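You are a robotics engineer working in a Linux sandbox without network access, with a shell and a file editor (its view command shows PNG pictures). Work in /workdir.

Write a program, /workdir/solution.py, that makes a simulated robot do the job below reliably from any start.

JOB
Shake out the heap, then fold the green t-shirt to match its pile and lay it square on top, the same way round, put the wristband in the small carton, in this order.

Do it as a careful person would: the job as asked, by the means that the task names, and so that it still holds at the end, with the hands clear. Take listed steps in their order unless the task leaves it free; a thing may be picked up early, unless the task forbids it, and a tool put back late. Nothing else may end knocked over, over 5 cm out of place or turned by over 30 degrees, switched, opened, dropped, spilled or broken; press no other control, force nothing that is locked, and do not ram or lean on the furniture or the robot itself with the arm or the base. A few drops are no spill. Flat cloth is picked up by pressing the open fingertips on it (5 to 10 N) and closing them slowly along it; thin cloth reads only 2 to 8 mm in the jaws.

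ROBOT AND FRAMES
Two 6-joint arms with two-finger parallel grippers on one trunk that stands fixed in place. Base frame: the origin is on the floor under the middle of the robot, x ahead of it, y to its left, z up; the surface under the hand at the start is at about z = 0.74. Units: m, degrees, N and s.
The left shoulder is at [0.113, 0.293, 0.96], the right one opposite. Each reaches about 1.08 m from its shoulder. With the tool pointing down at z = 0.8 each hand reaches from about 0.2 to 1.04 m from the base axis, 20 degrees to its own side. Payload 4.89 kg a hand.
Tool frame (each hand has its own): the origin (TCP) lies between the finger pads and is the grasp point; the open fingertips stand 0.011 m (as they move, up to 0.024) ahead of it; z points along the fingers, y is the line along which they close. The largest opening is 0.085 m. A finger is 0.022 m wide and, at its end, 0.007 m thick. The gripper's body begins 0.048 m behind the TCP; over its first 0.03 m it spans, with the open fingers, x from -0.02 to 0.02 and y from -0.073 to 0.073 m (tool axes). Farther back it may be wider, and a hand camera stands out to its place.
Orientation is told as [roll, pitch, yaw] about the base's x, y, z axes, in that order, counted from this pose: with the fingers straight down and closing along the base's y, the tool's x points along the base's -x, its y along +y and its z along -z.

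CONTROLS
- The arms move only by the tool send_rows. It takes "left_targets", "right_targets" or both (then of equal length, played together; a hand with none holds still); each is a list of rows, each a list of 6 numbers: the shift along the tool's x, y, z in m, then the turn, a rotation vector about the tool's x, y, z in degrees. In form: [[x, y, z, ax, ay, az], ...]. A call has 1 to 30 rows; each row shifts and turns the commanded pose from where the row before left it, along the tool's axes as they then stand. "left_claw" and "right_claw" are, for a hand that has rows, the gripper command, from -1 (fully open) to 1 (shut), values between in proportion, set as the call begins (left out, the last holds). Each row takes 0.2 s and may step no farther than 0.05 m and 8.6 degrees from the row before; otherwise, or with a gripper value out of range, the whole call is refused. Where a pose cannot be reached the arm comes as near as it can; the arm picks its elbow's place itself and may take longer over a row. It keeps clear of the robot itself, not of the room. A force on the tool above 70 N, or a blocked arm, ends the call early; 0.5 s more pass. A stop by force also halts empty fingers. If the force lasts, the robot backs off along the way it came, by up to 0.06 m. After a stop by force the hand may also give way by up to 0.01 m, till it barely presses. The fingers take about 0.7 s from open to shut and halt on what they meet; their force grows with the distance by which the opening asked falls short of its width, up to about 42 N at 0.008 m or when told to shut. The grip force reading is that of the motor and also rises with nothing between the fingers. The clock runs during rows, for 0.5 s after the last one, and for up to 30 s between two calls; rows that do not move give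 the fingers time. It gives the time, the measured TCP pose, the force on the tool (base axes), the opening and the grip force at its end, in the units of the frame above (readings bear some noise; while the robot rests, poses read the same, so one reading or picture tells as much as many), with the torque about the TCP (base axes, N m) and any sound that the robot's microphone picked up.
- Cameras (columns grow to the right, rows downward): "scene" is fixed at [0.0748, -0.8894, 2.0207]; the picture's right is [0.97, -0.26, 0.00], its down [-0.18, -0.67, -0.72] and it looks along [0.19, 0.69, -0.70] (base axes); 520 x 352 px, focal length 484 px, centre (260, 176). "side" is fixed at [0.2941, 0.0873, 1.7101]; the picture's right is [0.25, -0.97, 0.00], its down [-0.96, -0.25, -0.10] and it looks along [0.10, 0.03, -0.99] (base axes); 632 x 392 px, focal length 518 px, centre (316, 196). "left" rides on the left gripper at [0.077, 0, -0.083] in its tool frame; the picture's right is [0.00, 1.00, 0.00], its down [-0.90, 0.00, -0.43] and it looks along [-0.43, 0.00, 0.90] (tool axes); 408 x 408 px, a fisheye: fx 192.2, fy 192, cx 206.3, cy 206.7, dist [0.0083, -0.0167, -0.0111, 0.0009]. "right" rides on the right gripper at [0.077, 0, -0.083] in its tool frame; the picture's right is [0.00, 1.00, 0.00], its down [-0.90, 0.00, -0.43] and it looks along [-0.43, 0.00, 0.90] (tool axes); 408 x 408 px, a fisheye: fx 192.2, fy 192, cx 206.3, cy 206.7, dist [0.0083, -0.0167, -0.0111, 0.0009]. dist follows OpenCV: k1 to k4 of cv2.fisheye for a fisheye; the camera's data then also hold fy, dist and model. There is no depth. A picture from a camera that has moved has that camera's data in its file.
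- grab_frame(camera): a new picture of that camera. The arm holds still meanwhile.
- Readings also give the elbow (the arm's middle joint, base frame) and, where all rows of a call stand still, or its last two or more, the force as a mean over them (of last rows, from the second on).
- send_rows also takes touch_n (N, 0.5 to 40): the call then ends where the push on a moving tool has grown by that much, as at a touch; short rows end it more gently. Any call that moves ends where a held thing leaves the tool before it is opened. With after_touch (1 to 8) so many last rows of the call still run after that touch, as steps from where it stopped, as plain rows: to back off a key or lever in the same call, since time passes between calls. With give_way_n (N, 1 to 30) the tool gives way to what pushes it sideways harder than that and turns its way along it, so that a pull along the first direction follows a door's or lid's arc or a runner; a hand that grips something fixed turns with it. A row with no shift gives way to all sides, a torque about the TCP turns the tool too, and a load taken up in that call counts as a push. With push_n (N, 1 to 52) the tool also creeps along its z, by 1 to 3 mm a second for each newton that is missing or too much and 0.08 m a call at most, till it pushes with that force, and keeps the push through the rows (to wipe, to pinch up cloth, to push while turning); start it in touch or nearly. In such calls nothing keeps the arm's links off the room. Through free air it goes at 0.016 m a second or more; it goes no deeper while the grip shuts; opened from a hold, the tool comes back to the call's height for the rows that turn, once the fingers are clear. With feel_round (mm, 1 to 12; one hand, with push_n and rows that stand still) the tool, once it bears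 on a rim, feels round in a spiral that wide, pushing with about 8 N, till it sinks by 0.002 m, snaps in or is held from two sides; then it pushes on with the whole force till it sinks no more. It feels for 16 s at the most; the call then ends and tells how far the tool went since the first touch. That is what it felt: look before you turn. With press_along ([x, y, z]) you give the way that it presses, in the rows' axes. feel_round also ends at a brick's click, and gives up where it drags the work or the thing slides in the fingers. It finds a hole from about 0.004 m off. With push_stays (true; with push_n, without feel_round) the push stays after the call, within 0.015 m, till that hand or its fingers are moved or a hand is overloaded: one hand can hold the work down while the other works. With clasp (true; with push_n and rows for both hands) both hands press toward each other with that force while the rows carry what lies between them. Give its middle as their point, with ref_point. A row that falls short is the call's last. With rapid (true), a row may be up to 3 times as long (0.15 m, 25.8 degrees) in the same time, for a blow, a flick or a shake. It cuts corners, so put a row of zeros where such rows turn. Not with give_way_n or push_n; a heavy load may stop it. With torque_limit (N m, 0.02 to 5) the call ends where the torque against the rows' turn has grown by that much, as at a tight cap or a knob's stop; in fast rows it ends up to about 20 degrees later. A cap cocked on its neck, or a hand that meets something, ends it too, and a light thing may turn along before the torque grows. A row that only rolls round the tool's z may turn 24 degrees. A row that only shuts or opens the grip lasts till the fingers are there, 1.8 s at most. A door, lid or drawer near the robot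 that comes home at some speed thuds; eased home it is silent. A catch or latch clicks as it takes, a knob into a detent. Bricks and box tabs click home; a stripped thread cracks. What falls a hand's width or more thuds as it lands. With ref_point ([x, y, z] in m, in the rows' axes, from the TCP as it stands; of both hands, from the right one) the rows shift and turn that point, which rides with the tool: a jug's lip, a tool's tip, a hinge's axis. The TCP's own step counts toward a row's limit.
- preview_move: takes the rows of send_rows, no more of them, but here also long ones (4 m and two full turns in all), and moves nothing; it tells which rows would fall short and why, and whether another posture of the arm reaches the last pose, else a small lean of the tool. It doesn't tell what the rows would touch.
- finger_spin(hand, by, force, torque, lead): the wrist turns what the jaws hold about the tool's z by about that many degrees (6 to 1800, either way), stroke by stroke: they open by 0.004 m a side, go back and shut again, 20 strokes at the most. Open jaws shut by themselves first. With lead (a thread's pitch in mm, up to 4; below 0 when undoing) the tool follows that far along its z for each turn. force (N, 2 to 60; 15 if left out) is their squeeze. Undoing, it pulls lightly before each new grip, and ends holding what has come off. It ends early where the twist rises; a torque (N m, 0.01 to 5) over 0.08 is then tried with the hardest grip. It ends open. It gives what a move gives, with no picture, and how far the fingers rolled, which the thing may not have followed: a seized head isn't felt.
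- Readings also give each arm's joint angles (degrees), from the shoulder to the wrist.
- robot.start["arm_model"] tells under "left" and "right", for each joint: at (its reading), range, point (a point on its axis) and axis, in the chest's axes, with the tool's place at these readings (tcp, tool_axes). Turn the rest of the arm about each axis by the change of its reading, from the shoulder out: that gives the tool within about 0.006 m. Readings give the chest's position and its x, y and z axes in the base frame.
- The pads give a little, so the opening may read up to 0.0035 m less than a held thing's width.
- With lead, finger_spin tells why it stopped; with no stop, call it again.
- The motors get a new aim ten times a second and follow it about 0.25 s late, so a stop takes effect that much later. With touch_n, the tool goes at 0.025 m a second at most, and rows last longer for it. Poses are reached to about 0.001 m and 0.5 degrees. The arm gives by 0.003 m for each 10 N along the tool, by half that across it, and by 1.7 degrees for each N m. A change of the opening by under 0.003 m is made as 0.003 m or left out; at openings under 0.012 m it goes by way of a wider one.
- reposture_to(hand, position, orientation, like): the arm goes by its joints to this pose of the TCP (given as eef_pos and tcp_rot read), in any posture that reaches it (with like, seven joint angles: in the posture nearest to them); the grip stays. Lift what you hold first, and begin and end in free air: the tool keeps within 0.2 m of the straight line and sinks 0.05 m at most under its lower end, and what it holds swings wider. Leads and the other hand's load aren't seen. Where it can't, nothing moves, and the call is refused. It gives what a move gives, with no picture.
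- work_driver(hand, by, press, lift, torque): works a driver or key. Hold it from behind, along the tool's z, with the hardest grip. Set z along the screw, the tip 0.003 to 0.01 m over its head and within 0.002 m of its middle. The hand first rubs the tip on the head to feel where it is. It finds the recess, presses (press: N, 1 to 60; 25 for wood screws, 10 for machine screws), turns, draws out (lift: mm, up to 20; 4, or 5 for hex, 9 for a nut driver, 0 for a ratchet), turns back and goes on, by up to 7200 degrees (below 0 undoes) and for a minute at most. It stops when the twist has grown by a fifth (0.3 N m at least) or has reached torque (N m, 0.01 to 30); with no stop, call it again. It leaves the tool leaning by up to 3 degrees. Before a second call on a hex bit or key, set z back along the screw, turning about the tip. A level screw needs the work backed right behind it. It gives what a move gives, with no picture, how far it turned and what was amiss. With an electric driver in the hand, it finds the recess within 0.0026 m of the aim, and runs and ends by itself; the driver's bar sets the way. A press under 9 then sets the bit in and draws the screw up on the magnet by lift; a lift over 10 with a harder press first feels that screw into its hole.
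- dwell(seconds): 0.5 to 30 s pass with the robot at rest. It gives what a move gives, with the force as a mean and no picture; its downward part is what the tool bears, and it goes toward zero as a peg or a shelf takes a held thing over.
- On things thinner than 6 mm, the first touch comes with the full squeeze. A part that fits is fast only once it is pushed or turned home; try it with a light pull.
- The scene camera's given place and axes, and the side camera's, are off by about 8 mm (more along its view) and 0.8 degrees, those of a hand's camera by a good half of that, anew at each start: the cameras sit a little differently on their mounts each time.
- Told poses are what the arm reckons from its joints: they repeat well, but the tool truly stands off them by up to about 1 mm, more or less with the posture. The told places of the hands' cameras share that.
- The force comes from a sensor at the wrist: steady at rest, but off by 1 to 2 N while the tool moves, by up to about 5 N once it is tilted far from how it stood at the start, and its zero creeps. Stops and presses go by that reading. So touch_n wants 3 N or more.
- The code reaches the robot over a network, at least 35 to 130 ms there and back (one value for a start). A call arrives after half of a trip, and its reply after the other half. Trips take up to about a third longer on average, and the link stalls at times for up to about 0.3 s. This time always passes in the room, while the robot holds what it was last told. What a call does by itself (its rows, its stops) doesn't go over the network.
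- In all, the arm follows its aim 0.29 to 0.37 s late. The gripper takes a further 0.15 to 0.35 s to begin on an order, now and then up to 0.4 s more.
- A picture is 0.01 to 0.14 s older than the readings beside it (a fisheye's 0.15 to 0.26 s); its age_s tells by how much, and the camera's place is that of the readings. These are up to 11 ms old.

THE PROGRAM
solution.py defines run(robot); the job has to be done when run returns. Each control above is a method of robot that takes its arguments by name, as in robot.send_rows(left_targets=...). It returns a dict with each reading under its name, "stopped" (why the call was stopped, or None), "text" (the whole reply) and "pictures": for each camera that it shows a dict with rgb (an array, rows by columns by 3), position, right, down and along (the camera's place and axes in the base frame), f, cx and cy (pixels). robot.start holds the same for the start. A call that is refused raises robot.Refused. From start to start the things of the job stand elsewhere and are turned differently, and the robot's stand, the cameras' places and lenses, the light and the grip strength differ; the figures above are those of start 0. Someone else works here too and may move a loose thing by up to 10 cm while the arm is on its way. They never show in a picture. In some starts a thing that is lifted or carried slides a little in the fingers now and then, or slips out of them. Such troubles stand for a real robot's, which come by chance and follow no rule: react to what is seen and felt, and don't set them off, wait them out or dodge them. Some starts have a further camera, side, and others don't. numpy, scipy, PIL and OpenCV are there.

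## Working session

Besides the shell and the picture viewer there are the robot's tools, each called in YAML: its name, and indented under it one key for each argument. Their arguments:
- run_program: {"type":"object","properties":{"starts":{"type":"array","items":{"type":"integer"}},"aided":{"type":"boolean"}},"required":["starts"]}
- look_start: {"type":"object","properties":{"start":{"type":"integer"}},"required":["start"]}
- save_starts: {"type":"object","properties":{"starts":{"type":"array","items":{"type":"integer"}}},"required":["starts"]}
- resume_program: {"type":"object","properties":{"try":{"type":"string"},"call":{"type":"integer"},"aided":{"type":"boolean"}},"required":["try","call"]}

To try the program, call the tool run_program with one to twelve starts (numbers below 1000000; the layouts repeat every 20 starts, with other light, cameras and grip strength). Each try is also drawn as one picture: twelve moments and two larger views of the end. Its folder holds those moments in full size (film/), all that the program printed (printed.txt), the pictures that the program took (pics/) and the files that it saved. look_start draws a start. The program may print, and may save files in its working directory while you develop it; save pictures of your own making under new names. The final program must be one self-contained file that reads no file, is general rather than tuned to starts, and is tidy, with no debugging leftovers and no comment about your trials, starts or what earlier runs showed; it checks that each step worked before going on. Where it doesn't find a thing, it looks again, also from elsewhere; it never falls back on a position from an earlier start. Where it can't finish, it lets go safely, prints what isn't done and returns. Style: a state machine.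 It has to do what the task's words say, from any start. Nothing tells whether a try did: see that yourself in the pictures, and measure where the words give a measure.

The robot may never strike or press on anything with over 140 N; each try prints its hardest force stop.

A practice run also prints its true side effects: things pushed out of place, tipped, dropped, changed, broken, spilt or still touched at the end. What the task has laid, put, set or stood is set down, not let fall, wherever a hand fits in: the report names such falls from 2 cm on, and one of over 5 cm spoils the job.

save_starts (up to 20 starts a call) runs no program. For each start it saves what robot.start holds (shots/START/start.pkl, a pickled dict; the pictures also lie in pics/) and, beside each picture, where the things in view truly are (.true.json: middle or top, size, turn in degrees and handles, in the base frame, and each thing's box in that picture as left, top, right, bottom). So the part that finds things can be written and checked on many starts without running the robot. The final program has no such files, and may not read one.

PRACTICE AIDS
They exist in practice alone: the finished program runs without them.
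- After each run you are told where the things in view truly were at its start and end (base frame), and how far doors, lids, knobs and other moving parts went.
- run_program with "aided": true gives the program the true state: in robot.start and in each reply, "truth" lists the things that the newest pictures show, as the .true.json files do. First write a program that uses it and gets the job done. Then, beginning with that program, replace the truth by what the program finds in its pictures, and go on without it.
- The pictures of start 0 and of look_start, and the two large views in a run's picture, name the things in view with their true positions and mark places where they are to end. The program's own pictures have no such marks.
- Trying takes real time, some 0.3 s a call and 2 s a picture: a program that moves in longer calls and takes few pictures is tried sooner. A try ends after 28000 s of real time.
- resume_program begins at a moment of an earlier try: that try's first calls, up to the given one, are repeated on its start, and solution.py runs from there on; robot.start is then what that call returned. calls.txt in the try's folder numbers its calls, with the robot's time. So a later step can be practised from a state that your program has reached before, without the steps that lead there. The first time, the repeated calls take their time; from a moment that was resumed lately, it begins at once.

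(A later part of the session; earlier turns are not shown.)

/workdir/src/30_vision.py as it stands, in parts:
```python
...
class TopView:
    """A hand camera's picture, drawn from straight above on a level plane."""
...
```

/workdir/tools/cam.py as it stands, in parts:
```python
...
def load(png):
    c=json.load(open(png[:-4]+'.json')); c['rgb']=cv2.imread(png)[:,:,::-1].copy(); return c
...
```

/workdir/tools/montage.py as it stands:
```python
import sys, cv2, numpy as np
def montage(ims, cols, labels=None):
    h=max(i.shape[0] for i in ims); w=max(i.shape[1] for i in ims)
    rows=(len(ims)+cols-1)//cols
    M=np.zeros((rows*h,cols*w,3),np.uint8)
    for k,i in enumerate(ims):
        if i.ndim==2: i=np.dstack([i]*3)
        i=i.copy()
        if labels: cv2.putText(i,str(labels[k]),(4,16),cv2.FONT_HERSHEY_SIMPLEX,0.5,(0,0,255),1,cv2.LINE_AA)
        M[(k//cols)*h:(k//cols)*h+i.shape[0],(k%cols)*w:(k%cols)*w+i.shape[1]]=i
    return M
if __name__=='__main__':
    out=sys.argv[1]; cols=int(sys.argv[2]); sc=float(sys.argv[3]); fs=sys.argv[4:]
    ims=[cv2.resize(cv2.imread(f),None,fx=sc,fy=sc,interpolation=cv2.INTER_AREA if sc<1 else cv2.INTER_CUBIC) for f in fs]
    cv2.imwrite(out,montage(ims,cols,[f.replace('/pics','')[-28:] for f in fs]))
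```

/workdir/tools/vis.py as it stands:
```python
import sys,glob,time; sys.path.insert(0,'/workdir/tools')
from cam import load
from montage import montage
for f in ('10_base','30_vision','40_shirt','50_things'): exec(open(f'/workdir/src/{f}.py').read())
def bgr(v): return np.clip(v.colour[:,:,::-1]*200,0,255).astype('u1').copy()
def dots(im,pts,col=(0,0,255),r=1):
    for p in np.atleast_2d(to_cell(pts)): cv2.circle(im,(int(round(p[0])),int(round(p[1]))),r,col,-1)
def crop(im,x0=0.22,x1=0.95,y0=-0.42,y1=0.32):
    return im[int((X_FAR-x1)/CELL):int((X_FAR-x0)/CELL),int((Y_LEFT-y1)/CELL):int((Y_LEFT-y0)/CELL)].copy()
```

run_program:
  starts: [0,1,2,3,4,5,6,7,10,11,13,15]
  aided: true

```text
start 0: the program ran to its end; ended at 141 s after 64 calls; force stops 0; side effects: none; picture: runs/005_start0/film.png
truly, at the start (base frame, m): green t-shirt middle [0.455, -0.018, 0.777], its own corners (two of the hem, then the upper outer ends) [[0.443, 0.05, 0.742], [0.473, 0.005, 0.742], [0.465, -0.129, 0.741], [0.392, -0.004, 0.745]], the middle of its top edge [0.448, -0.052, 0.797], 16% lying open; wristband middle [0.353, 0.311, 0.765], turned -90.0 degrees; band carton top [0.466, 0.366, 0.744], turned -90.0 degrees; small carton middle [0.466, 0.366, 0.765], turned -90.0 degrees
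truly, at the end (base frame, m): green t-shirt middle [0.507, -0.049, 0.747], its own corners (two of the hem, then the upper outer ends) [[0.747, 0.094, 0.742], [0.681, -0.173, 0.742], [0.454, -0.272, 0.745], [0.418, 0.133, 0.742]], the middle of its top edge [0.293, -0.061, 0.742], 81% lying open; wristband middle [0.353, 0.311, 0.765], turned -90.0 degrees; band carton top [0.466, 0.366, 0.744], turned -90.0 degrees; folded green t-shirt middle [0.446, -0.455, 0.771], turned -98.0 degrees; folded green t-shirt middle [0.455, -0.459, 0.75], turned -101.0 degrees
spread: an arm fell short
Not done: shaking out the heap; folding the t-shirt; laying it on its pile; putting the wristband in the carton

start 1: the program ran to its end; ended at 144 s after 70 calls; force stops 1, the hardest at 70 N; side effects: none; picture: runs/005_start1/film.png
truly, at the start (base frame, m): green t-shirt middle [0.455, -0.018, 0.777], its own corners (two of the hem, then the upper outer ends) [[0.443, 0.05, 0.742], [0.473, 0.005, 0.742], [0.465, -0.129, 0.741], [0.392, -0.004, 0.745]], the middle of its top edge [0.448, -0.052, 0.797], 16% lying open; wristband middle [0.364, 0.278, 0.765], turned -113.0 degrees; band carton top [0.516, 0.341, 0.744], turned -110.0 degrees; small carton middle [0.516, 0.341, 0.765], turned -110.0 degrees
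truly, at the end (base frame, m): green t-shirt middle [0.655, -0.067, 0.747], its own corners (two of the hem, then the upper outer ends) [[0.577, 0.082, 0.741], [0.577, -0.213, 0.75], [0.717, -0.327, 0.757], [0.716, 0.193, 0.749]], the middle of its top edge [0.647, -0.069, 0.746], 57% lying open; wristband middle [0.364, 0.278, 0.765], turned -113.0 degrees; band carton top [0.516, 0.341, 0.744], turned -110.0 degrees; folded green t-shirt middle [0.425, -0.429, 0.771], turned -75.0 degrees; folded green t-shirt middle [0.435, -0.417, 0.75], turned -78.0 degrees
Not done: shaking out the heap; folding the t-shirt; laying it on its pile; putting the wristband in the carton

start 2: the program ran to its end; ended at 69 s after 38 calls; force stops 0; side effects: none; picture: runs/005_start2/film.png
truly, at the start (base frame, m): green t-shirt middle [0.505, -0.018, 0.777], its own corners (two of the hem, then the upper outer ends) [[0.493, 0.05, 0.742], [0.523, 0.006, 0.742], [0.515, -0.129, 0.741], [0.442, -0.004, 0.745]], the middle of its top edge [0.498, -0.052, 0.797], 16% lying open; wristband middle [0.443, 0.319, 0.765], turned -102.0 degrees; band carton top [0.557, 0.324, 0.744], turned -104.0 degrees; small carton middle [0.557, 0.324, 0.765], turned -104.0 degrees
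truly, at the end (base frame, m): green t-shirt middle [0.496, -0.036, 0.766], its own corners (two of the hem, then the upper outer ends) [[0.493, 0.05, 0.742], [0.523, 0.005, 0.742], [0.565, -0.197, 0.745], [0.438, -0.004, 0.747]], the middle of its top edge [0.45, -0.114, 0.742], 22% lying open; wristband middle [0.443, 0.319, 0.765], turned -102.0 degrees; band carton top [0.557, 0.324, 0.744], turned -104.0 degrees; folded green t-shirt middle [0.475, -0.447, 0.771], turned -81.0 degrees; folded green t-shirt middle [0.486, -0.435, 0.75], turned -83.0 degrees
shake: the right hand can't reach [ 0.62 -0.    1.29]
shake: the right hand can't reach [ 0.62 -0.    1.29]
shake: the right hand can't reach [ 0.62 -0.    1.29]
shake: the right hand can't reach [ 0.62 -0.    1.29]
Not done: shaking out the heap; folding the t-shirt; laying it on its pile; putting the wristband in the carton

start 3: the program ran to its end; ended at 109 s after 57 calls; force stops 1, the hardest at 70 N; side effects: none; picture: runs/005_start3/film.png
truly, at the start (base frame, m): green t-shirt middle [0.475, -0.042, 0.777], its own corners (two of the hem, then the upper outer ends) [[0.487, -0.11, 0.742], [0.457, -0.065, 0.742], [0.465, 0.069, 0.741], [0.538, -0.056, 0.745]], the middle of its top edge [0.482, -0.008, 0.797], 16% lying open; wristband middle [0.331, 0.339, 0.765], turned -94.0 degrees; band carton top [0.493, 0.296, 0.744], turned -70.0 degrees; small carton middle [0.493, 0.296, 0.765], turned -70.0 degrees
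truly, at the end (base frame, m): green t-shirt middle [0.515, -0.053, 0.748], its own corners (two of the hem, then the upper outer ends) [[0.625, 0.017, 0.747], [0.71, -0.216, 0.755], [0.325, -0.242, 0.742], [0.529, 0.102, 0.741]], the middle of its top edge [0.32, 0.04, 0.743], 73% lying open; wristband middle [0.331, 0.339, 0.765], turned -94.0 degrees; band carton top [0.493, 0.296, 0.744], turned -70.0 degrees; folded green t-shirt middle [0.392, -0.433, 0.771], turned -90.0 degrees; folded green t-shirt middle [0.401, -0.43, 0.75], turned -93.0 degrees
Not done: shaking out the heap; folding the t-shirt; laying it on its pile; putting the wristband in the carton

start 4: the program ran to its end; ended at 166 s after 81 calls; force stops 1, the hardest at 70 N; side effects: none; picture: runs/005_start4/film.png
truly, at the start (base frame, m): green t-shirt middle [0.455, -0.018, 0.777], its own corners (two of the hem, then the upper outer ends) [[0.443, 0.05, 0.742], [0.473, 0.005, 0.742], [0.465, -0.129, 0.741], [0.392, -0.004, 0.745]], the middle of its top edge [0.448, -0.052, 0.797], 16% lying open; wristband middle [0.363, 0.336, 0.765], turned -88.0 degrees; band carton top [0.49, 0.327, 0.744], turned -83.0 degrees; small carton middle [0.49, 0.327, 0.765], turned -83.0 degrees
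truly, at the end (base frame, m): green t-shirt middle [0.654, -0.116, 0.751], its own corners (two of the hem, then the upper outer ends) [[0.452, 0.013, 0.749], [0.728, 0.166, 0.762], [0.61, -0.118, 0.741], [0.574, -0.275, 0.75]], the middle of its top edge [0.735, -0.301, 0.742], 56% lying open; wristband middle [0.363, 0.336, 0.765], turned -88.0 degrees; band carton top [0.49, 0.327, 0.744], turned -83.0 degrees; folded green t-shirt middle [0.403, -0.443, 0.771], turned -90.0 degrees; folded green t-shirt middle [0.411, -0.441, 0.75], turned -93.0 degrees
spread: the cloth slipped out
Not done: shaking out the heap; folding the t-shirt; laying it on its pile; putting the wristband in the carton

start 5: the program ran to its end; ended at 116 s after 54 calls; force stops 0; side effects: none; picture: runs/005_start5/film.png
truly, at the start (base frame, m): green t-shirt middle [0.405, -0.018, 0.777], its own corners (two of the hem, then the upper outer ends) [[0.393, 0.05, 0.742], [0.423, 0.005, 0.742], [0.415, -0.129, 0.741], [0.342, -0.004, 0.745]], the middle of its top edge [0.398, -0.052, 0.797], 16% lying open; wristband middle [0.314, 0.281, 0.765], turned -94.0 degrees; band carton top [0.472, 0.359, 0.744], turned -110.0 degrees; small carton middle [0.472, 0.359, 0.765], turned -110.0 degrees
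truly, at the end (base frame, m): green t-shirt middle [0.43, -0.105, 0.748], its own corners (two of the hem, then the upper outer ends) [[0.507, -0.037, 0.741], [0.305, 0.151, 0.742], [0.196, -0.182, 0.741], [0.687, -0.213, 0.753]], the middle of its top edge [0.435, -0.295, 0.743], 75% lying open; wristband middle [0.314, 0.281, 0.765], turned -94.0 degrees; band carton top [0.472, 0.359, 0.744], turned -110.0 degrees; folded green t-shirt middle [0.363, -0.447, 0.771], turned -83.0 degrees; folded green t-shirt middle [0.375, -0.437, 0.75], turned -86.0 degrees
spread: an arm fell short
spread: an arm fell short
Not done: shaking out the heap; folding the t-shirt; laying it on its pile; putting the wristband in the carton

start 6: the program ran to its end; ended at 92 s after 44 calls; force stops 0; side effects: none; picture: runs/005_start6/film.png
truly, at the start (base frame, m): green t-shirt middle [0.456, -0.04, 0.775], its own corners (two of the hem, then the upper outer ends) [[0.537, -0.045, 0.742], [0.461, -0.063, 0.741], [0.439, 0.058, 0.741], [0.517, -0.113, 0.743]], the middle of its top edge [0.365, 0.013, 0.741], 17% lying open; wristband middle [0.317, 0.339, 0.765], turned -106.0 degrees; band carton top [0.454, 0.364, 0.744], turned -90.0 degrees; small carton middle [0.454, 0.364, 0.765], turned -90.0 degrees
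truly, at the end (base frame, m): green t-shirt middle [0.485, -0.019, 0.746], its own corners (two of the hem, then the upper outer ends) [[0.671, 0.155, 0.742], [0.652, -0.172, 0.744], [0.43, -0.123, 0.754], [0.398, 0.072, 0.752]], the middle of its top edge [0.278, -0.016, 0.742], 76% lying open; wristband middle [0.317, 0.339, 0.765], turned -106.0 degrees; band carton top [0.454, 0.364, 0.744], turned -90.0 degrees; folded green t-shirt middle [0.411, -0.452, 0.771], turned -83.0 degrees; folded green t-shirt middle [0.423, -0.443, 0.75], turned -86.0 degrees
Not done: shaking out the heap; folding the t-shirt; laying it on its pile; putting the wristband in the carton

start 7: the program ran to its end; ended at 194 s after 84 calls; force stops 0; side effects: none; picture: runs/005_start7/film.png
truly, at the start (base frame, m): green t-shirt middle [0.474, -0.02, 0.775], its own corners (two of the hem, then the upper outer ends) [[0.393, -0.015, 0.742], [0.469, 0.003, 0.741], [0.491, -0.118, 0.741], [0.413, 0.053, 0.743]], the middle of its top edge [0.565, -0.073, 0.741], 17% lying open; wristband middle [0.341, 0.287, 0.765], turned -93.0 degrees; band carton top [0.465, 0.31, 0.744], turned -95.0 degrees; small carton middle [0.465, 0.31, 0.765], turned -95.0 degrees
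truly, at the end (base frame, m): green t-shirt middle [0.478, -0.057, 0.748], its own corners (two of the hem, then the upper outer ends) [[0.575, -0.036, 0.743], [0.409, 0.18, 0.749], [0.238, -0.131, 0.744], [0.701, -0.154, 0.749]], the middle of its top edge [0.481, -0.251, 0.742], 71% lying open; wristband middle [0.341, 0.287, 0.765], turned -93.0 degrees; band carton top [0.465, 0.31, 0.744], turned -95.0 degrees; folded green t-shirt middle [0.436, -0.425, 0.771], turned -64.0 degrees; folded green t-shirt middle [0.443, -0.417, 0.75], turned -67.0 degrees
Not done: shaking out the heap; folding the t-shirt; laying it on its pile; putting the wristband in the carton

start 10: the program ran to its end; ended at 147 s after 70 calls; force stops 1, the hardest at 70 N; side effects: none; picture: runs/005_start10/film.png
truly, at the start (base frame, m): green t-shirt middle [0.474, -0.02, 0.775], its own corners (two of the hem, then the upper outer ends) [[0.393, -0.015, 0.742], [0.469, 0.003, 0.741], [0.491, -0.118, 0.741], [0.413, 0.053, 0.743]], the middle of its top edge [0.565, -0.073, 0.741], 17% lying open; wristband middle [0.32, 0.301, 0.765], turned -91.0 degrees; band carton top [0.501, 0.356, 0.744], turned -61.0 degrees; small carton middle [0.501, 0.356, 0.765], turned -61.0 degrees
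truly, at the end (base frame, m): green t-shirt middle [0.487, -0.038, 0.744], its own corners (two of the hem, then the upper outer ends) [[0.742, 0.132, 0.757], [0.728, -0.181, 0.744], [0.38, -0.3, 0.741], [0.404, 0.176, 0.741]], the middle of its top edge [0.273, -0.045, 0.742], 92% lying open; wristband middle [0.32, 0.301, 0.765], turned -91.0 degrees; band carton top [0.501, 0.356, 0.744], turned -61.0 degrees; folded green t-shirt middle [0.411, -0.461, 0.771], turned -83.0 degrees; folded green t-shirt middle [0.423, -0.452, 0.75], turned -86.0 degrees
Not done: shaking out the heap; folding the t-shirt; laying it on its pile; putting the wristband in the carton

start 11: the program ran to its end; ended at 199 s after 95 calls; force stops 0; side effects: none; picture: runs/005_start11/film.png
truly, at the start (base frame, m): green t-shirt middle [0.456, -0.04, 0.775], its own corners (two of the hem, then the upper outer ends) [[0.537, -0.044, 0.742], [0.461, -0.063, 0.741], [0.439, 0.058, 0.741], [0.517, -0.113, 0.743]], the middle of its top edge [0.365, 0.013, 0.741], 17% lying open; wristband middle [0.339, 0.308, 0.765], turned -69.0 degrees; band carton top [0.514, 0.293, 0.744], turned -86.0 degrees; small carton middle [0.514, 0.293, 0.765], turned -86.0 degrees
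truly, at the end (base frame, m): green t-shirt middle [0.657, -0.096, 0.747], its own corners (two of the hem, then the upper outer ends) [[0.746, 0.179, 0.743], [0.525, -0.064, 0.752], [0.729, -0.382, 0.753], [0.479, 0.046, 0.747]], the middle of its top edge [0.57, -0.224, 0.746], 51% lying open; wristband middle [0.339, 0.308, 0.765], turned -69.0 degrees; band carton top [0.514, 0.293, 0.744], turned -86.0 degrees; folded green t-shirt middle [0.406, -0.445, 0.771], turned -95.0 degrees; folded green t-shirt middle [0.417, -0.435, 0.75], turned -93.0 degrees
shake: the cloth was missed
Not done: shaking out the heap; folding the t-shirt; laying it on its pile; putting the wristband in the carton

start 13: the program ran to its end; ended at 67 s after 38 calls; force stops 0; side effects: none; picture: runs/005_start13/film.png
truly, at the start (base frame, m): green t-shirt middle [0.505, 0.082, 0.777], its own corners (two of the hem, then the upper outer ends) [[0.493, 0.15, 0.742], [0.523, 0.105, 0.742], [0.515, -0.029, 0.741], [0.442, 0.096, 0.745]], the middle of its top edge [0.498, 0.048, 0.797], 16% lying open; wristband middle [0.38, 0.408, 0.765], turned -78.0 degrees; band carton top [0.533, 0.443, 0.744], turned -75.0 degrees; small carton middle [0.533, 0.443, 0.765], turned -75.0 degrees
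truly, at the end (base frame, m): green t-shirt middle [0.504, 0.058, 0.769], its own corners (two of the hem, then the upper outer ends) [[0.493, 0.15, 0.742], [0.523, 0.104, 0.742], [0.525, -0.104, 0.748], [0.44, 0.092, 0.748]], the middle of its top edge [0.491, 0.0, 0.761], 20% lying open; wristband middle [0.38, 0.408, 0.765], turned -78.0 degrees; band carton top [0.533, 0.443, 0.744], turned -75.0 degrees; folded green t-shirt middle [0.447, -0.336, 0.771], turned -94.0 degrees; folded green t-shirt middle [0.456, -0.336, 0.75], turned -96.0 degrees
shake: the right hand can't reach [0.61 0.03 1.29]
shake: the right hand can't reach [0.61 0.03 1.29]
shake: the right hand can't reach [0.61 0.03 1.29]
shake: the right hand can't reach [0.61 0.03 1.29]
Not done: shaking out the heap; folding the t-shirt; laying it on its pile; putting the wristband in the carton

start 15: the program ran to its end; ended at 166 s after 78 calls; force stops 1, the hardest at 70 N; side effects: none; picture: runs/005_start15/film.png
truly, at the start (base frame, m): green t-shirt middle [0.424, -0.02, 0.775], its own corners (two of the hem, then the upper outer ends) [[0.343, -0.015, 0.742], [0.419, 0.003, 0.741], [0.441, -0.118, 0.741], [0.363, 0.053, 0.743]], the middle of its top edge [0.515, -0.073, 0.741], 17% lying open; wristband middle [0.335, 0.302, 0.765], turned -119.0 degrees; band carton top [0.47, 0.353, 0.744], turned -71.0 degrees; small carton middle [0.47, 0.353, 0.765], turned -71.0 degrees
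truly, at the end (base frame, m): green t-shirt middle [0.465, -0.014, 0.745], its own corners (two of the hem, then the upper outer ends) [[0.632, 0.164, 0.745], [0.622, -0.141, 0.745], [0.379, -0.264, 0.758], [0.421, 0.088, 0.75]], the middle of its top edge [0.258, -0.02, 0.742], 78% lying open; wristband middle [0.335, 0.302, 0.765], turned -119.0 degrees; band carton top [0.47, 0.353, 0.744], turned -71.0 degrees; folded green t-shirt middle [0.364, -0.431, 0.771], turned -95.0 degrees; folded green t-shirt middle [0.373, -0.433, 0.75], turned -98.0 degrees
Not done: shaking out the heap; folding the t-shirt; laying it on its pile; putting the wristband in the carton
```

```bash
cd /workdir && cat > tools/strip.py <<'E'
# montage of the assess views of a run: one row per start
import sys,glob,cv2,re
sys.path.insert(0,'/workdir/tools')
from montage import montage
run=sys.argv[1]; pat=sys.argv[2]; sc=float(sys.argv[3]); cols=int(sys.argv[4]); starts=sys.argv[5:]
ims=[];lab=[]
dirs=[f'/workdir/runs/{run}_start{s}' for s in starts] or sorted(glob.glob(f'/workdir/runs/{run}_*'),key=lambda d:int(d.split('start')[1]))
for d in dirs:
    for f in sorted(glob.glob(d+'/'+pat)):
        ims.append(cv2.resize(cv2.imread(f),None,fx=sc,fy=sc,interpolation=cv2.INTER_AREA if sc<1 else cv2.INTER_CUBIC)); lab.append(d.split('start')[1]+' '+f.split('/')[-1][:-4])
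cv2.imwrite('/workdir/tmp/m.png',montage(ims,cols,lab)); print(len(ims))
E
for s in 0 1 3 4 5 6; do echo "--- $s"; grep -h "^==\|assess area\|^line\|SETB\|height\|^pile" runs/005_start$s/log.txt | grep -v "== assess" | cut -c1-150 | tr '\n' '|' | sed 's/calls /#/g; s/== //g'; echo; done; python tools/strip.py 005 'v*a.png' 0.5 6 0 1 3 4 5 6
```

```text
--- 0
survey t 0.0 #0|pile [ 0.44 -0.45] -8.7 [0.201 0.224] [([0.445, -0.455, 0.771], [0.215, 0.244, 0.021], -98.0), ([0.455, -0.459, 0.75], [0.215, 0.244, 0.021], -101.0)]|height 0.781|height 0.7399|assess area 0.028 costs [0.3  0.69 0.8 ] [ 0.423 -0.109] 57 face_up False|shake t 16.2 #10|line 0.476|pull_apart t 32.5 #16|assess area 0.092 costs [0.36 0.5  0.71] [ 0.487 -0.142] 3 face_up False|shake t 56.1 #27|line 0.48|pull_apart t 72.5 #33|assess area 0.123 costs [0.36 0.47 0.13] [ 0.498 -0.221] 46 face_up True|spread t 96.0 #45|SETBACK an arm fell short|assess area 0.105 costs [0.35 0.2  0.49] [ 0.504 -0.216] 92 face_up True|spread t 115.3 #52|assess area 0.144 costs [0.31 0.22 0.25] [ 0.29  -0.065] 4 face_up False|
--- 1
survey t 0.0 #0|pile [ 0.424 -0.431] 14.0 [0.206 0.23 ] [([0.425, -0.429, 0.771], [0.215, 0.244, 0.021], -75.0), ([0.435, -0.417, 0.75], [0.215, 0.244, 0.021], -78.0)|height 0.7782|height 0.7386|assess area 0.029 costs [0.31 0.68 0.78] [ 0.417 -0.101] 56 face_up False|shake t 18.3 #10|line 0.479|pull_apart t 36.0 #16|assess area 0.097 costs [0.24 0.49 0.87] [0.761 0.113] 188 face_up False|shake t 52.6 #25|line 0.49|pull_apart t 67.5 #31|assess area 0.105 costs [0.4  0.65 0.46] [ 0.471 -0.036] -6 face_up False|shake t 83.0 #40|line 0.499|pull_apart t 97.8 #46|assess area 0.102 costs [0.25 0.79 0.47] [ 0.778 -0.228] 171 face_up False|shake t 113.3 #55|line 0.496|pull_apart t 128.5 #61|assess area 0.102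 costs [0.33 0.56 0.82] [0.771 0.116] 193 face_up False|shake t 143.7 #70|
--- 3
survey t 0.0 #0|pile [ 0.391 -0.431] 0.0 [0.202 0.23 ] [([0.392, -0.433, 0.771], [0.215, 0.244, 0.021], -90.0), ([0.401, -0.43, 0.75], [0.215, 0.244, 0.021], -93.0)]|height 0.7782|height 0.7397|assess area 0.028 costs [0.46 0.63 0.87] [0.503 0.052] 233 face_up False|shake t 17.2 #10|line 0.469|pull_apart t 32.7 #16|assess area 0.100 costs [0.28 0.48 0.78] [0.746 0.066] 190 face_up False|shake t 49.5 #27|line 0.443|pull_apart t 64.1 #33|assess area 0.108 costs [0.45 0.36 0.35] [ 0.579 -0.329] 61 face_up False|spread t 82.3 #45|assess area 0.130 costs [0.44 0.49 0.47] [ 0.289 -0.036] -11 face_up False|
--- 4
survey t 0.0 #0|pile [ 0.407 -0.441] 0.0 [0.198 0.226] [([0.402, -0.443, 0.771], [0.215, 0.244, 0.021], -90.0), ([0.411, -0.441, 0.75], [0.215, 0.244, 0.021], -93.0)]|height 0.7786|height 0.7401|assess area 0.028 costs [0.36 0.7  0.8 ] [ 0.408 -0.104] 56 face_up False|shake t 18.3 #10|line 0.412|pull_apart t 35.0 #16|assess area 0.080 costs [0.31 0.74 0.44] [ 0.531 -0.2  ] 30 face_up False|shake t 50.8 #26|line 0.494|pull_apart t 67.0 #32|assess area 0.081 costs [0.56 0.34 0.25] [0.557 0.107] -43 face_up False|shake t 83.4 #41|line 0.474|pull_apart t 97.8 #47|assess area 0.078 costs [0.44 0.33 0.4 ] [0.568 0.082] -34 face_up False|spread t 113.4 #57|SETBACK the cloth slipped out|assess area 0.036 costs [0.27 0.63 0.28] [ 0.642 -0.068] 170 face_up False|shake t 133.3 #65|line 0.454|pull_apart t 148.8 #71|assess area 0.096 costs [0.46 0.63 0.42] [0.601 0.146] -69 face_up False|shake t 166.2 #81|
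--- 5
survey t 0.0 #0|pile [ 0.368 -0.451] 6.0 [0.201 0.226] [([0.363, -0.447, 0.771], [0.215, 0.244, 0.021], -83.0), ([0.375, -0.437, 0.75], [0.215, 0.244, 0.021], -86.0)]|height 0.7805|height 0.7397|assess area 0.028 costs [0.36 0.7  0.8 ] [ 0.364 -0.107] 56 face_up False|shake t 15.8 #10|line 0.464|pull_apart t 31.3 #16|assess area 0.093 costs [0.43 0.49 0.63] [ 0.444 -0.115] 6 face_up False|shake t 50.4 #26|line 0.479|pull_apart t 70.2 #32|assess area 0.123 costs [0.45 0.16 0.11] [ 0.451 -0.254] 44 face_up True|spread t 90.2 #42|assess area 0.133 costs [0.1  0.21 0.23] [ 0.431 -0.306] 91 face_up True|spread t 106.4 #48|SETBACK an arm fell short|assess area 0.133 costs [0.11 0.19 0.24] [ 0.43  -0.307] 90 face_up True|spread t 111.3 #51|SETBACK an arm fell short|assess area 0.133 costs [0.14 0.19 0.23] [ 0.429 -0.307] 90 face_up True|spread t 116.3 #54|
--- 6
survey t 0.0 #0|pile [ 0.413 -0.451] 4.7 [0.205 0.228] [([0.411, -0.452, 0.771], [0.215, 0.244, 0.021], -83.0), ([0.423, -0.443, 0.75], [0.215, 0.244, 0.021], -86.0)]|height 0.7803|height 0.7394|assess area 0.030 costs [0.17 0.67 0.75] [0.516 0.001] 219 face_up False|shake t 17.9 #10|line 0.414|pull_apart t 34.2 #16|assess area 0.126 costs [0.43 0.13 0.36] [ 0.463 -0.243] 39 face_up True|spread t 51.3 #26|assess area 0.110 costs [0.16 0.36 0.44] [ 0.465 -0.254] 90 face_up True|spread t 66.1 #32|assess area 0.141 costs [0.11 0.57 0.35] [ 0.249 -0.016] 0 face_up False|
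30
```

View /workdir/tmp/m.png

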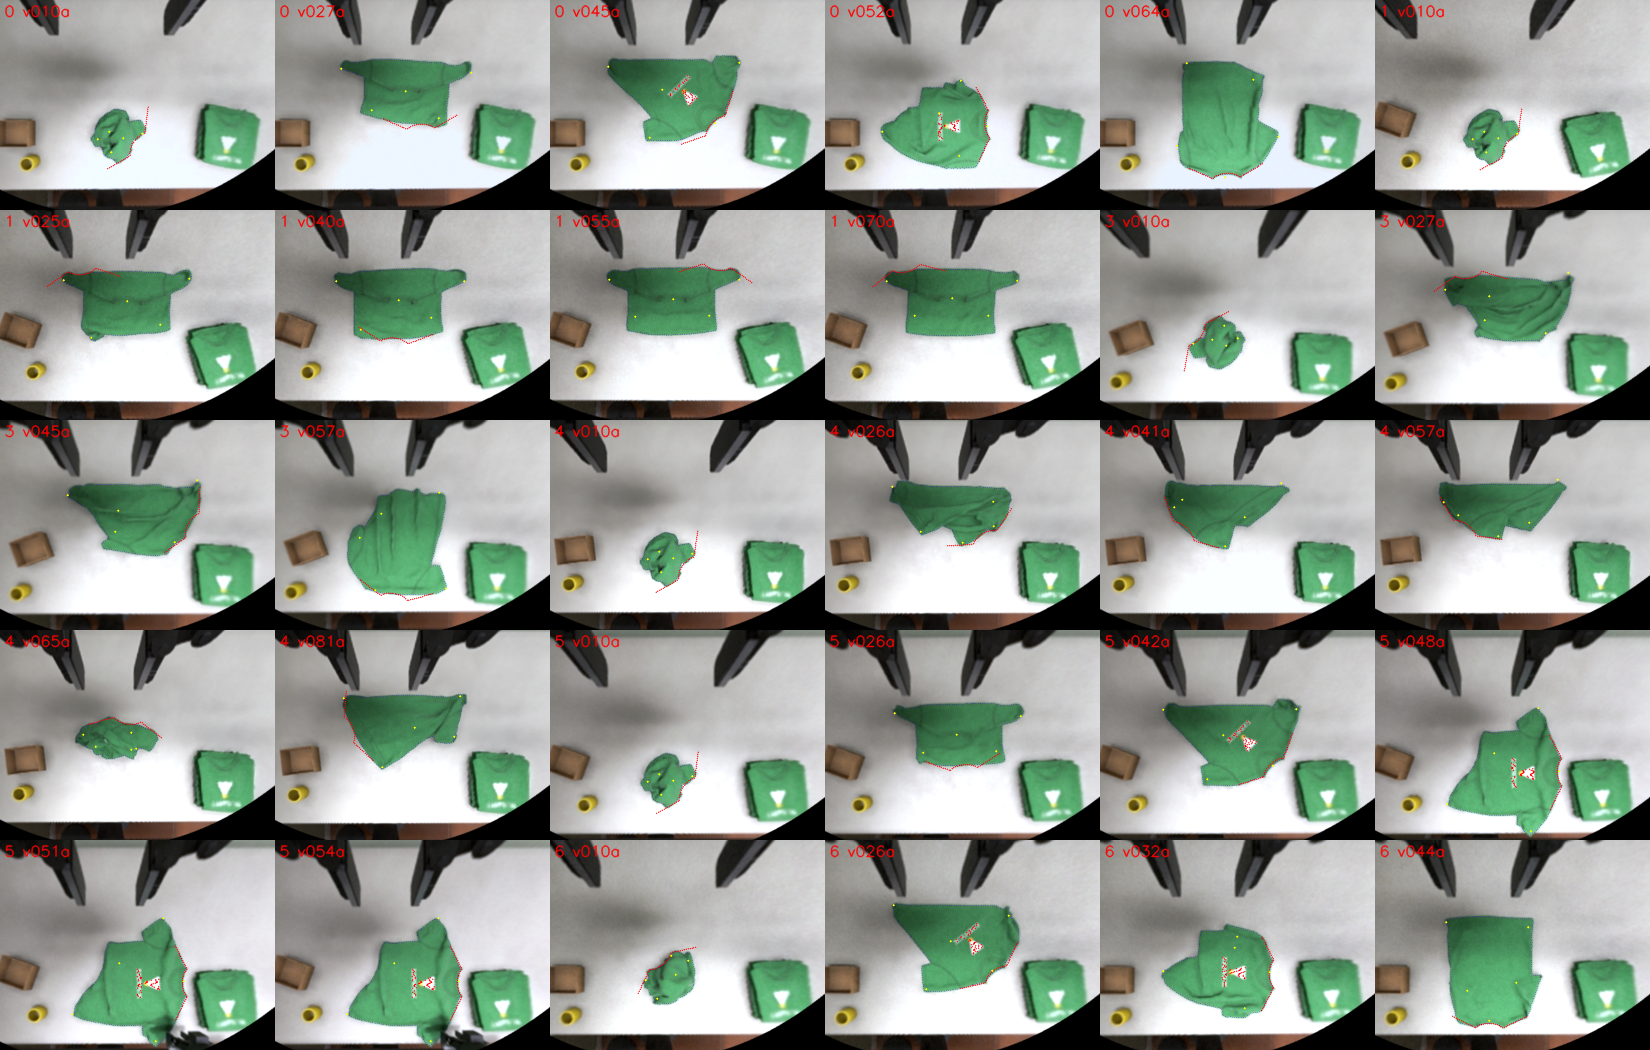

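```bash
cd /workdir && python tools/strip.py 005 'v*a.png' 0.5 6 7 10 11 15; grep -h -B2 "stopped in\|force" runs/005_start1/log.txt runs/005_start3/log.txt  runs/005_start10/log.txt | cut -c1-420; grep -B3 "fell short" runs/005_start0/log.txt runs/005_start5/log.txt | cut -c1-500
```

```text
26
pile [ 0.424 -0.431] 14.0 [0.206 0.23 ] [([0.425, -0.429, 0.771], [0.215, 0.244, 0.021], -75.0), ([0.435, -0.417, 0.75], [0.215, 0.244, 0.021], -78.0)]
    #4 t5.7 r5 r [0.424, -0.431, 0.838] [0, 0, 0] w0.0 F[0, 1, 0] 
    #5 t9.6 r9 r [0.423, -0.43, 0.801] [0, 0, 0] w0.0 F[-2, 0, 6] stopped in row 17 (right hand): the force on the tool passed its limit at 70 N (the readings are from after the stop); the commanded pose is now the measured one
--
    #6 t10.5 r10 r [0.423, -0.431, 0.859] [0, 0, 0] w0.0 F[0, -1, 0] 
    #7 t12.3 r11 r [0.72, -0.181, 0.792] [0, 0, 0] w0.0 F[0, 0, 0] 
    #8 t15.4 r14 r [0.72, -0.182, 0.763] [0, 0, 0] w0.0 F[0, 0, 1] stopped in row 12 (right hand): the force on the tool changed by as much as was asked; the commanded pose now lies on the row's line, as far along as the tool got
--
pile [ 0.391 -0.431] 0.0 [0.202 0.23 ] [([0.392, -0.433, 0.771], [0.215, 0.244, 0.021], -90.0), ([0.401, -0.43, 0.75], [0.215, 0.244, 0.021], -93.0)]
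    #4 t5.6 r7 r [0.391, -0.432, 0.838] [0, 0, 0] w0.0 F[0, 0, 0] 
    #5 t9.6 r11 r [0.391, -0.431, 0.801] [0, 0, 0] w0.0 F[-1, 0, 6] stopped in row 17 (right hand): the force on the tool passed its limit at 70 N (the readings are from after the stop); the commanded pose is now the measured one
--
    #6 t10.5 r13 r [0.389, -0.43, 0.859] [0, 0, 0] w0.0 F[-1, 0, 0] 
    #7 t12.2 r14 r [0.709, -0.206, 0.791] [0, 0, 0] w0.0 F[1, -1, 0] 
    #8 t15.2 r16 r [0.709, -0.207, 0.764] [0, 0, 0] w0.0 F[0, 0, 1] stopped in row 12 (right hand): the force on the tool changed by as much as was asked; the commanded pose now lies on the row's line, as far along as the tool got
--
pile [ 0.407 -0.464] 6.3 [0.207 0.233] [([0.411, -0.461, 0.771], [0.215, 0.244, 0.021], -83.0), ([0.423, -0.452, 0.75], [0.215, 0.244, 0.021], -86.0)]
    #4 t4.3 r5 r [0.407, -0.463, 0.838] [0, 0, 0] w0.0 F[0, 0, 0] 
    #5 t8.3 r9 r [0.407, -0.463, 0.801] [0, 0, 0] w0.0 F[-1, 0, 4] stopped in row 17 (right hand): the force on the tool passed its limit at 70 N (the readings are from after the stop); the commanded pose is now the measured one
--
    #6 t9.3 r10 r [0.406, -0.463, 0.859] [0, 0, 0] w0.0 F[0, 0, 0] 
    #7 t11.9 r13 r [0.712, -0.197, 0.792] [0, 0, 0] w0.0 F[0, 0, 0] 
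    #8 t15.0 r15 r [0.712, -0.197, 0.764] [0, 0, 0] w0.0 F[0, 0, 1] stopped in row 12 (right hand): the force on the tool changed by as much as was asked; the commanded pose now lies on the row's line, as far along as the tool got
runs/005_start0/log.txt-    #46 t98.7 r578 l [0.468, -0.118, 0.764] [0, 0, -53] w44.8 F[-1, 2, 6] r [0.596, -0.266, 0.764] [0, 0, -44] w45.5 F[0, 0, 2] 
runs/005_start0/log.txt-    #47 t104.5 r615 l [0.469, -0.118, 0.766] [0, 0, -53] w2.8 F[2, 1, 10] r [0.597, -0.266, 0.766] [0, 0, -44] w4.6 F[-1, 0, 9] 
runs/005_start0/log.txt-    #48 t110.3 r660 l [0.392, -0.145, 0.825] [0, 0, 0] w2.8 F[-1, 1, 0] r [0.591, -0.166, 0.8] [0, 0, 0] w3.8 F[0, 0, 0] 
runs/005_start0/log.txt:SETBACK an arm fell short
--
runs/005_start5/log.txt-assess area 0.133 costs [0.1  0.21 0.23] [ 0.431 -0.306] 91 face_up True
runs/005_start5/log.txt-== spread t 106.4 calls 48
runs/005_start5/log.txt-    #49 t109.1 r649 l [0.616, -0.238, 0.781] [0, 0, -2] w44.9 F[0, 0, 0] r [0.244, -0.235, 0.807] [0, 0, 1] w44.9 F[0, 0, 0] 
runs/005_start5/log.txt:SETBACK an arm fell short
--
runs/005_start5/log.txt-assess area 0.133 costs [0.11 0.19 0.24] [ 0.43  -0.307] 90 face_up True
runs/005_start5/log.txt-== spread t 111.3 calls 51
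runs/005_start5/log.txt-    #52 t113.9 r653 l [0.616, -0.236, 0.783] [0, 0, 0] w44.9 F[0, 0, 0] r [0.248, -0.235, 0.806] [0, 0, 0] w44.9 F[0, 0, 0] 
runs/005_start5/log.txt:SETBACK an arm fell short
```

View /workdir/tmp/m.png

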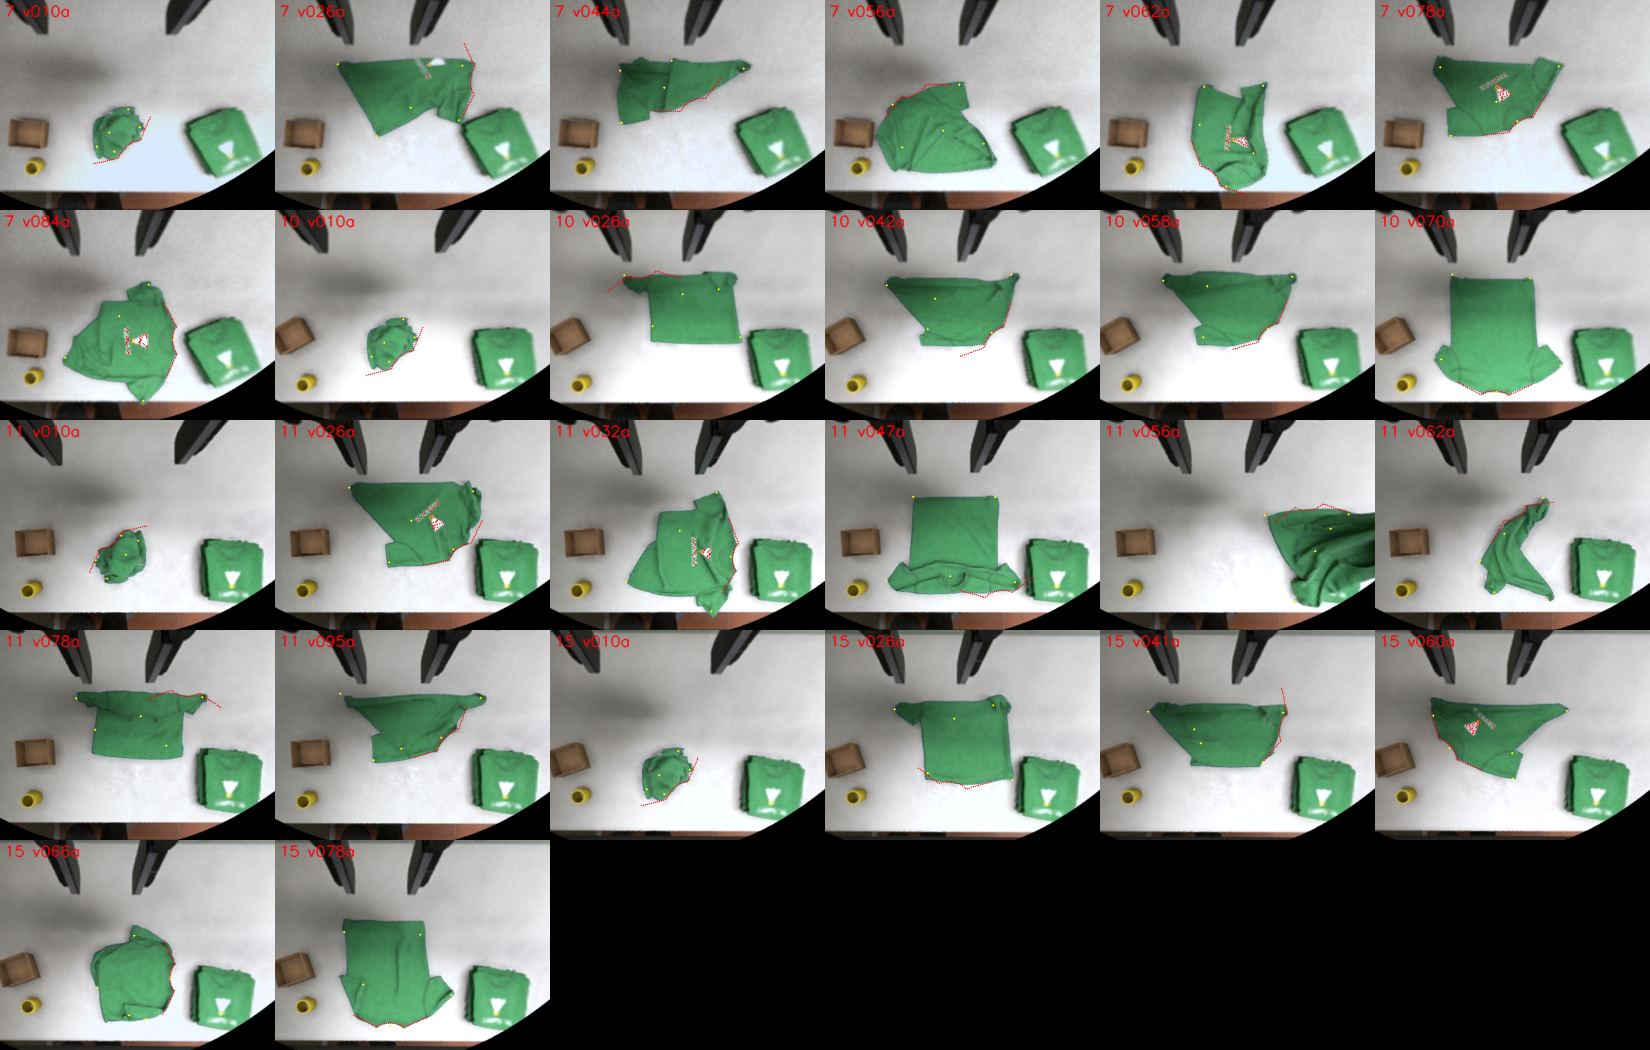

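```bash
cd /workdir && cat > tmp/t6.py <<'E'
import sys; sys.path.insert(0,'tools')
from vis import *
ims=[]
for s,n in ((10,70),(5,48),(0,45),(1,55),(15,78),(3,45)):
    f=sorted(glob.glob(f'runs/005_start{s}/pics/*_left.png'),key=lambda f:abs(int(f.split('/')[-1][:3])-n-1))[0]; print(f)
    v=TopView(load(f),0.743); im=crop(bgr(v),0.2,0.8,-0.38,0.28)
    im=np.clip((im.astype(float)-10)*1.7,0,255).astype('u1')
    ims.append(cv2.resize(im,None,fx=1.8,fy=1.8,interpolation=cv2.INTER_CUBIC))
cv2.imwrite('tmp/m.png',montage(ims,3))
E
python tmp/t6.py; ls runs/005_start10/pics; python tools/montage.py tmp/m2.png 3 1.0 $(for s in 10 11 15 0 6 3; do ls runs/005_start$s/pics/*scene.png | tail -1; done)
```

```text
runs/005_start10/pics/075_left.png
runs/005_start5/pics/055_left.png
runs/005_start0/pics/043_left.png
runs/005_start1/pics/053_left.png
runs/005_start15/pics/078_left.png
runs/005_start3/pics/042_left.png
000_left.json
000_left.png
000_right.json
000_right.png
000_scene.json
000_scene.png
000_side.json
000_side.png
002_left.json
002_left.png
003_right.json
003_right.png
012_left.json
012_left.png
020_left.json
020_left.png
028_scene.json
028_scene.png
033_left.json
033_left.png
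041_left.json
041_left.png
049_scene.json
049_scene.png
054_left.json
054_left.png
062_left.json
062_left.png
070_scene.json
070_scene.png
075_left.json
075_left.png
084_scene.json
084_scene.png
089_left.json
089_left.png
```

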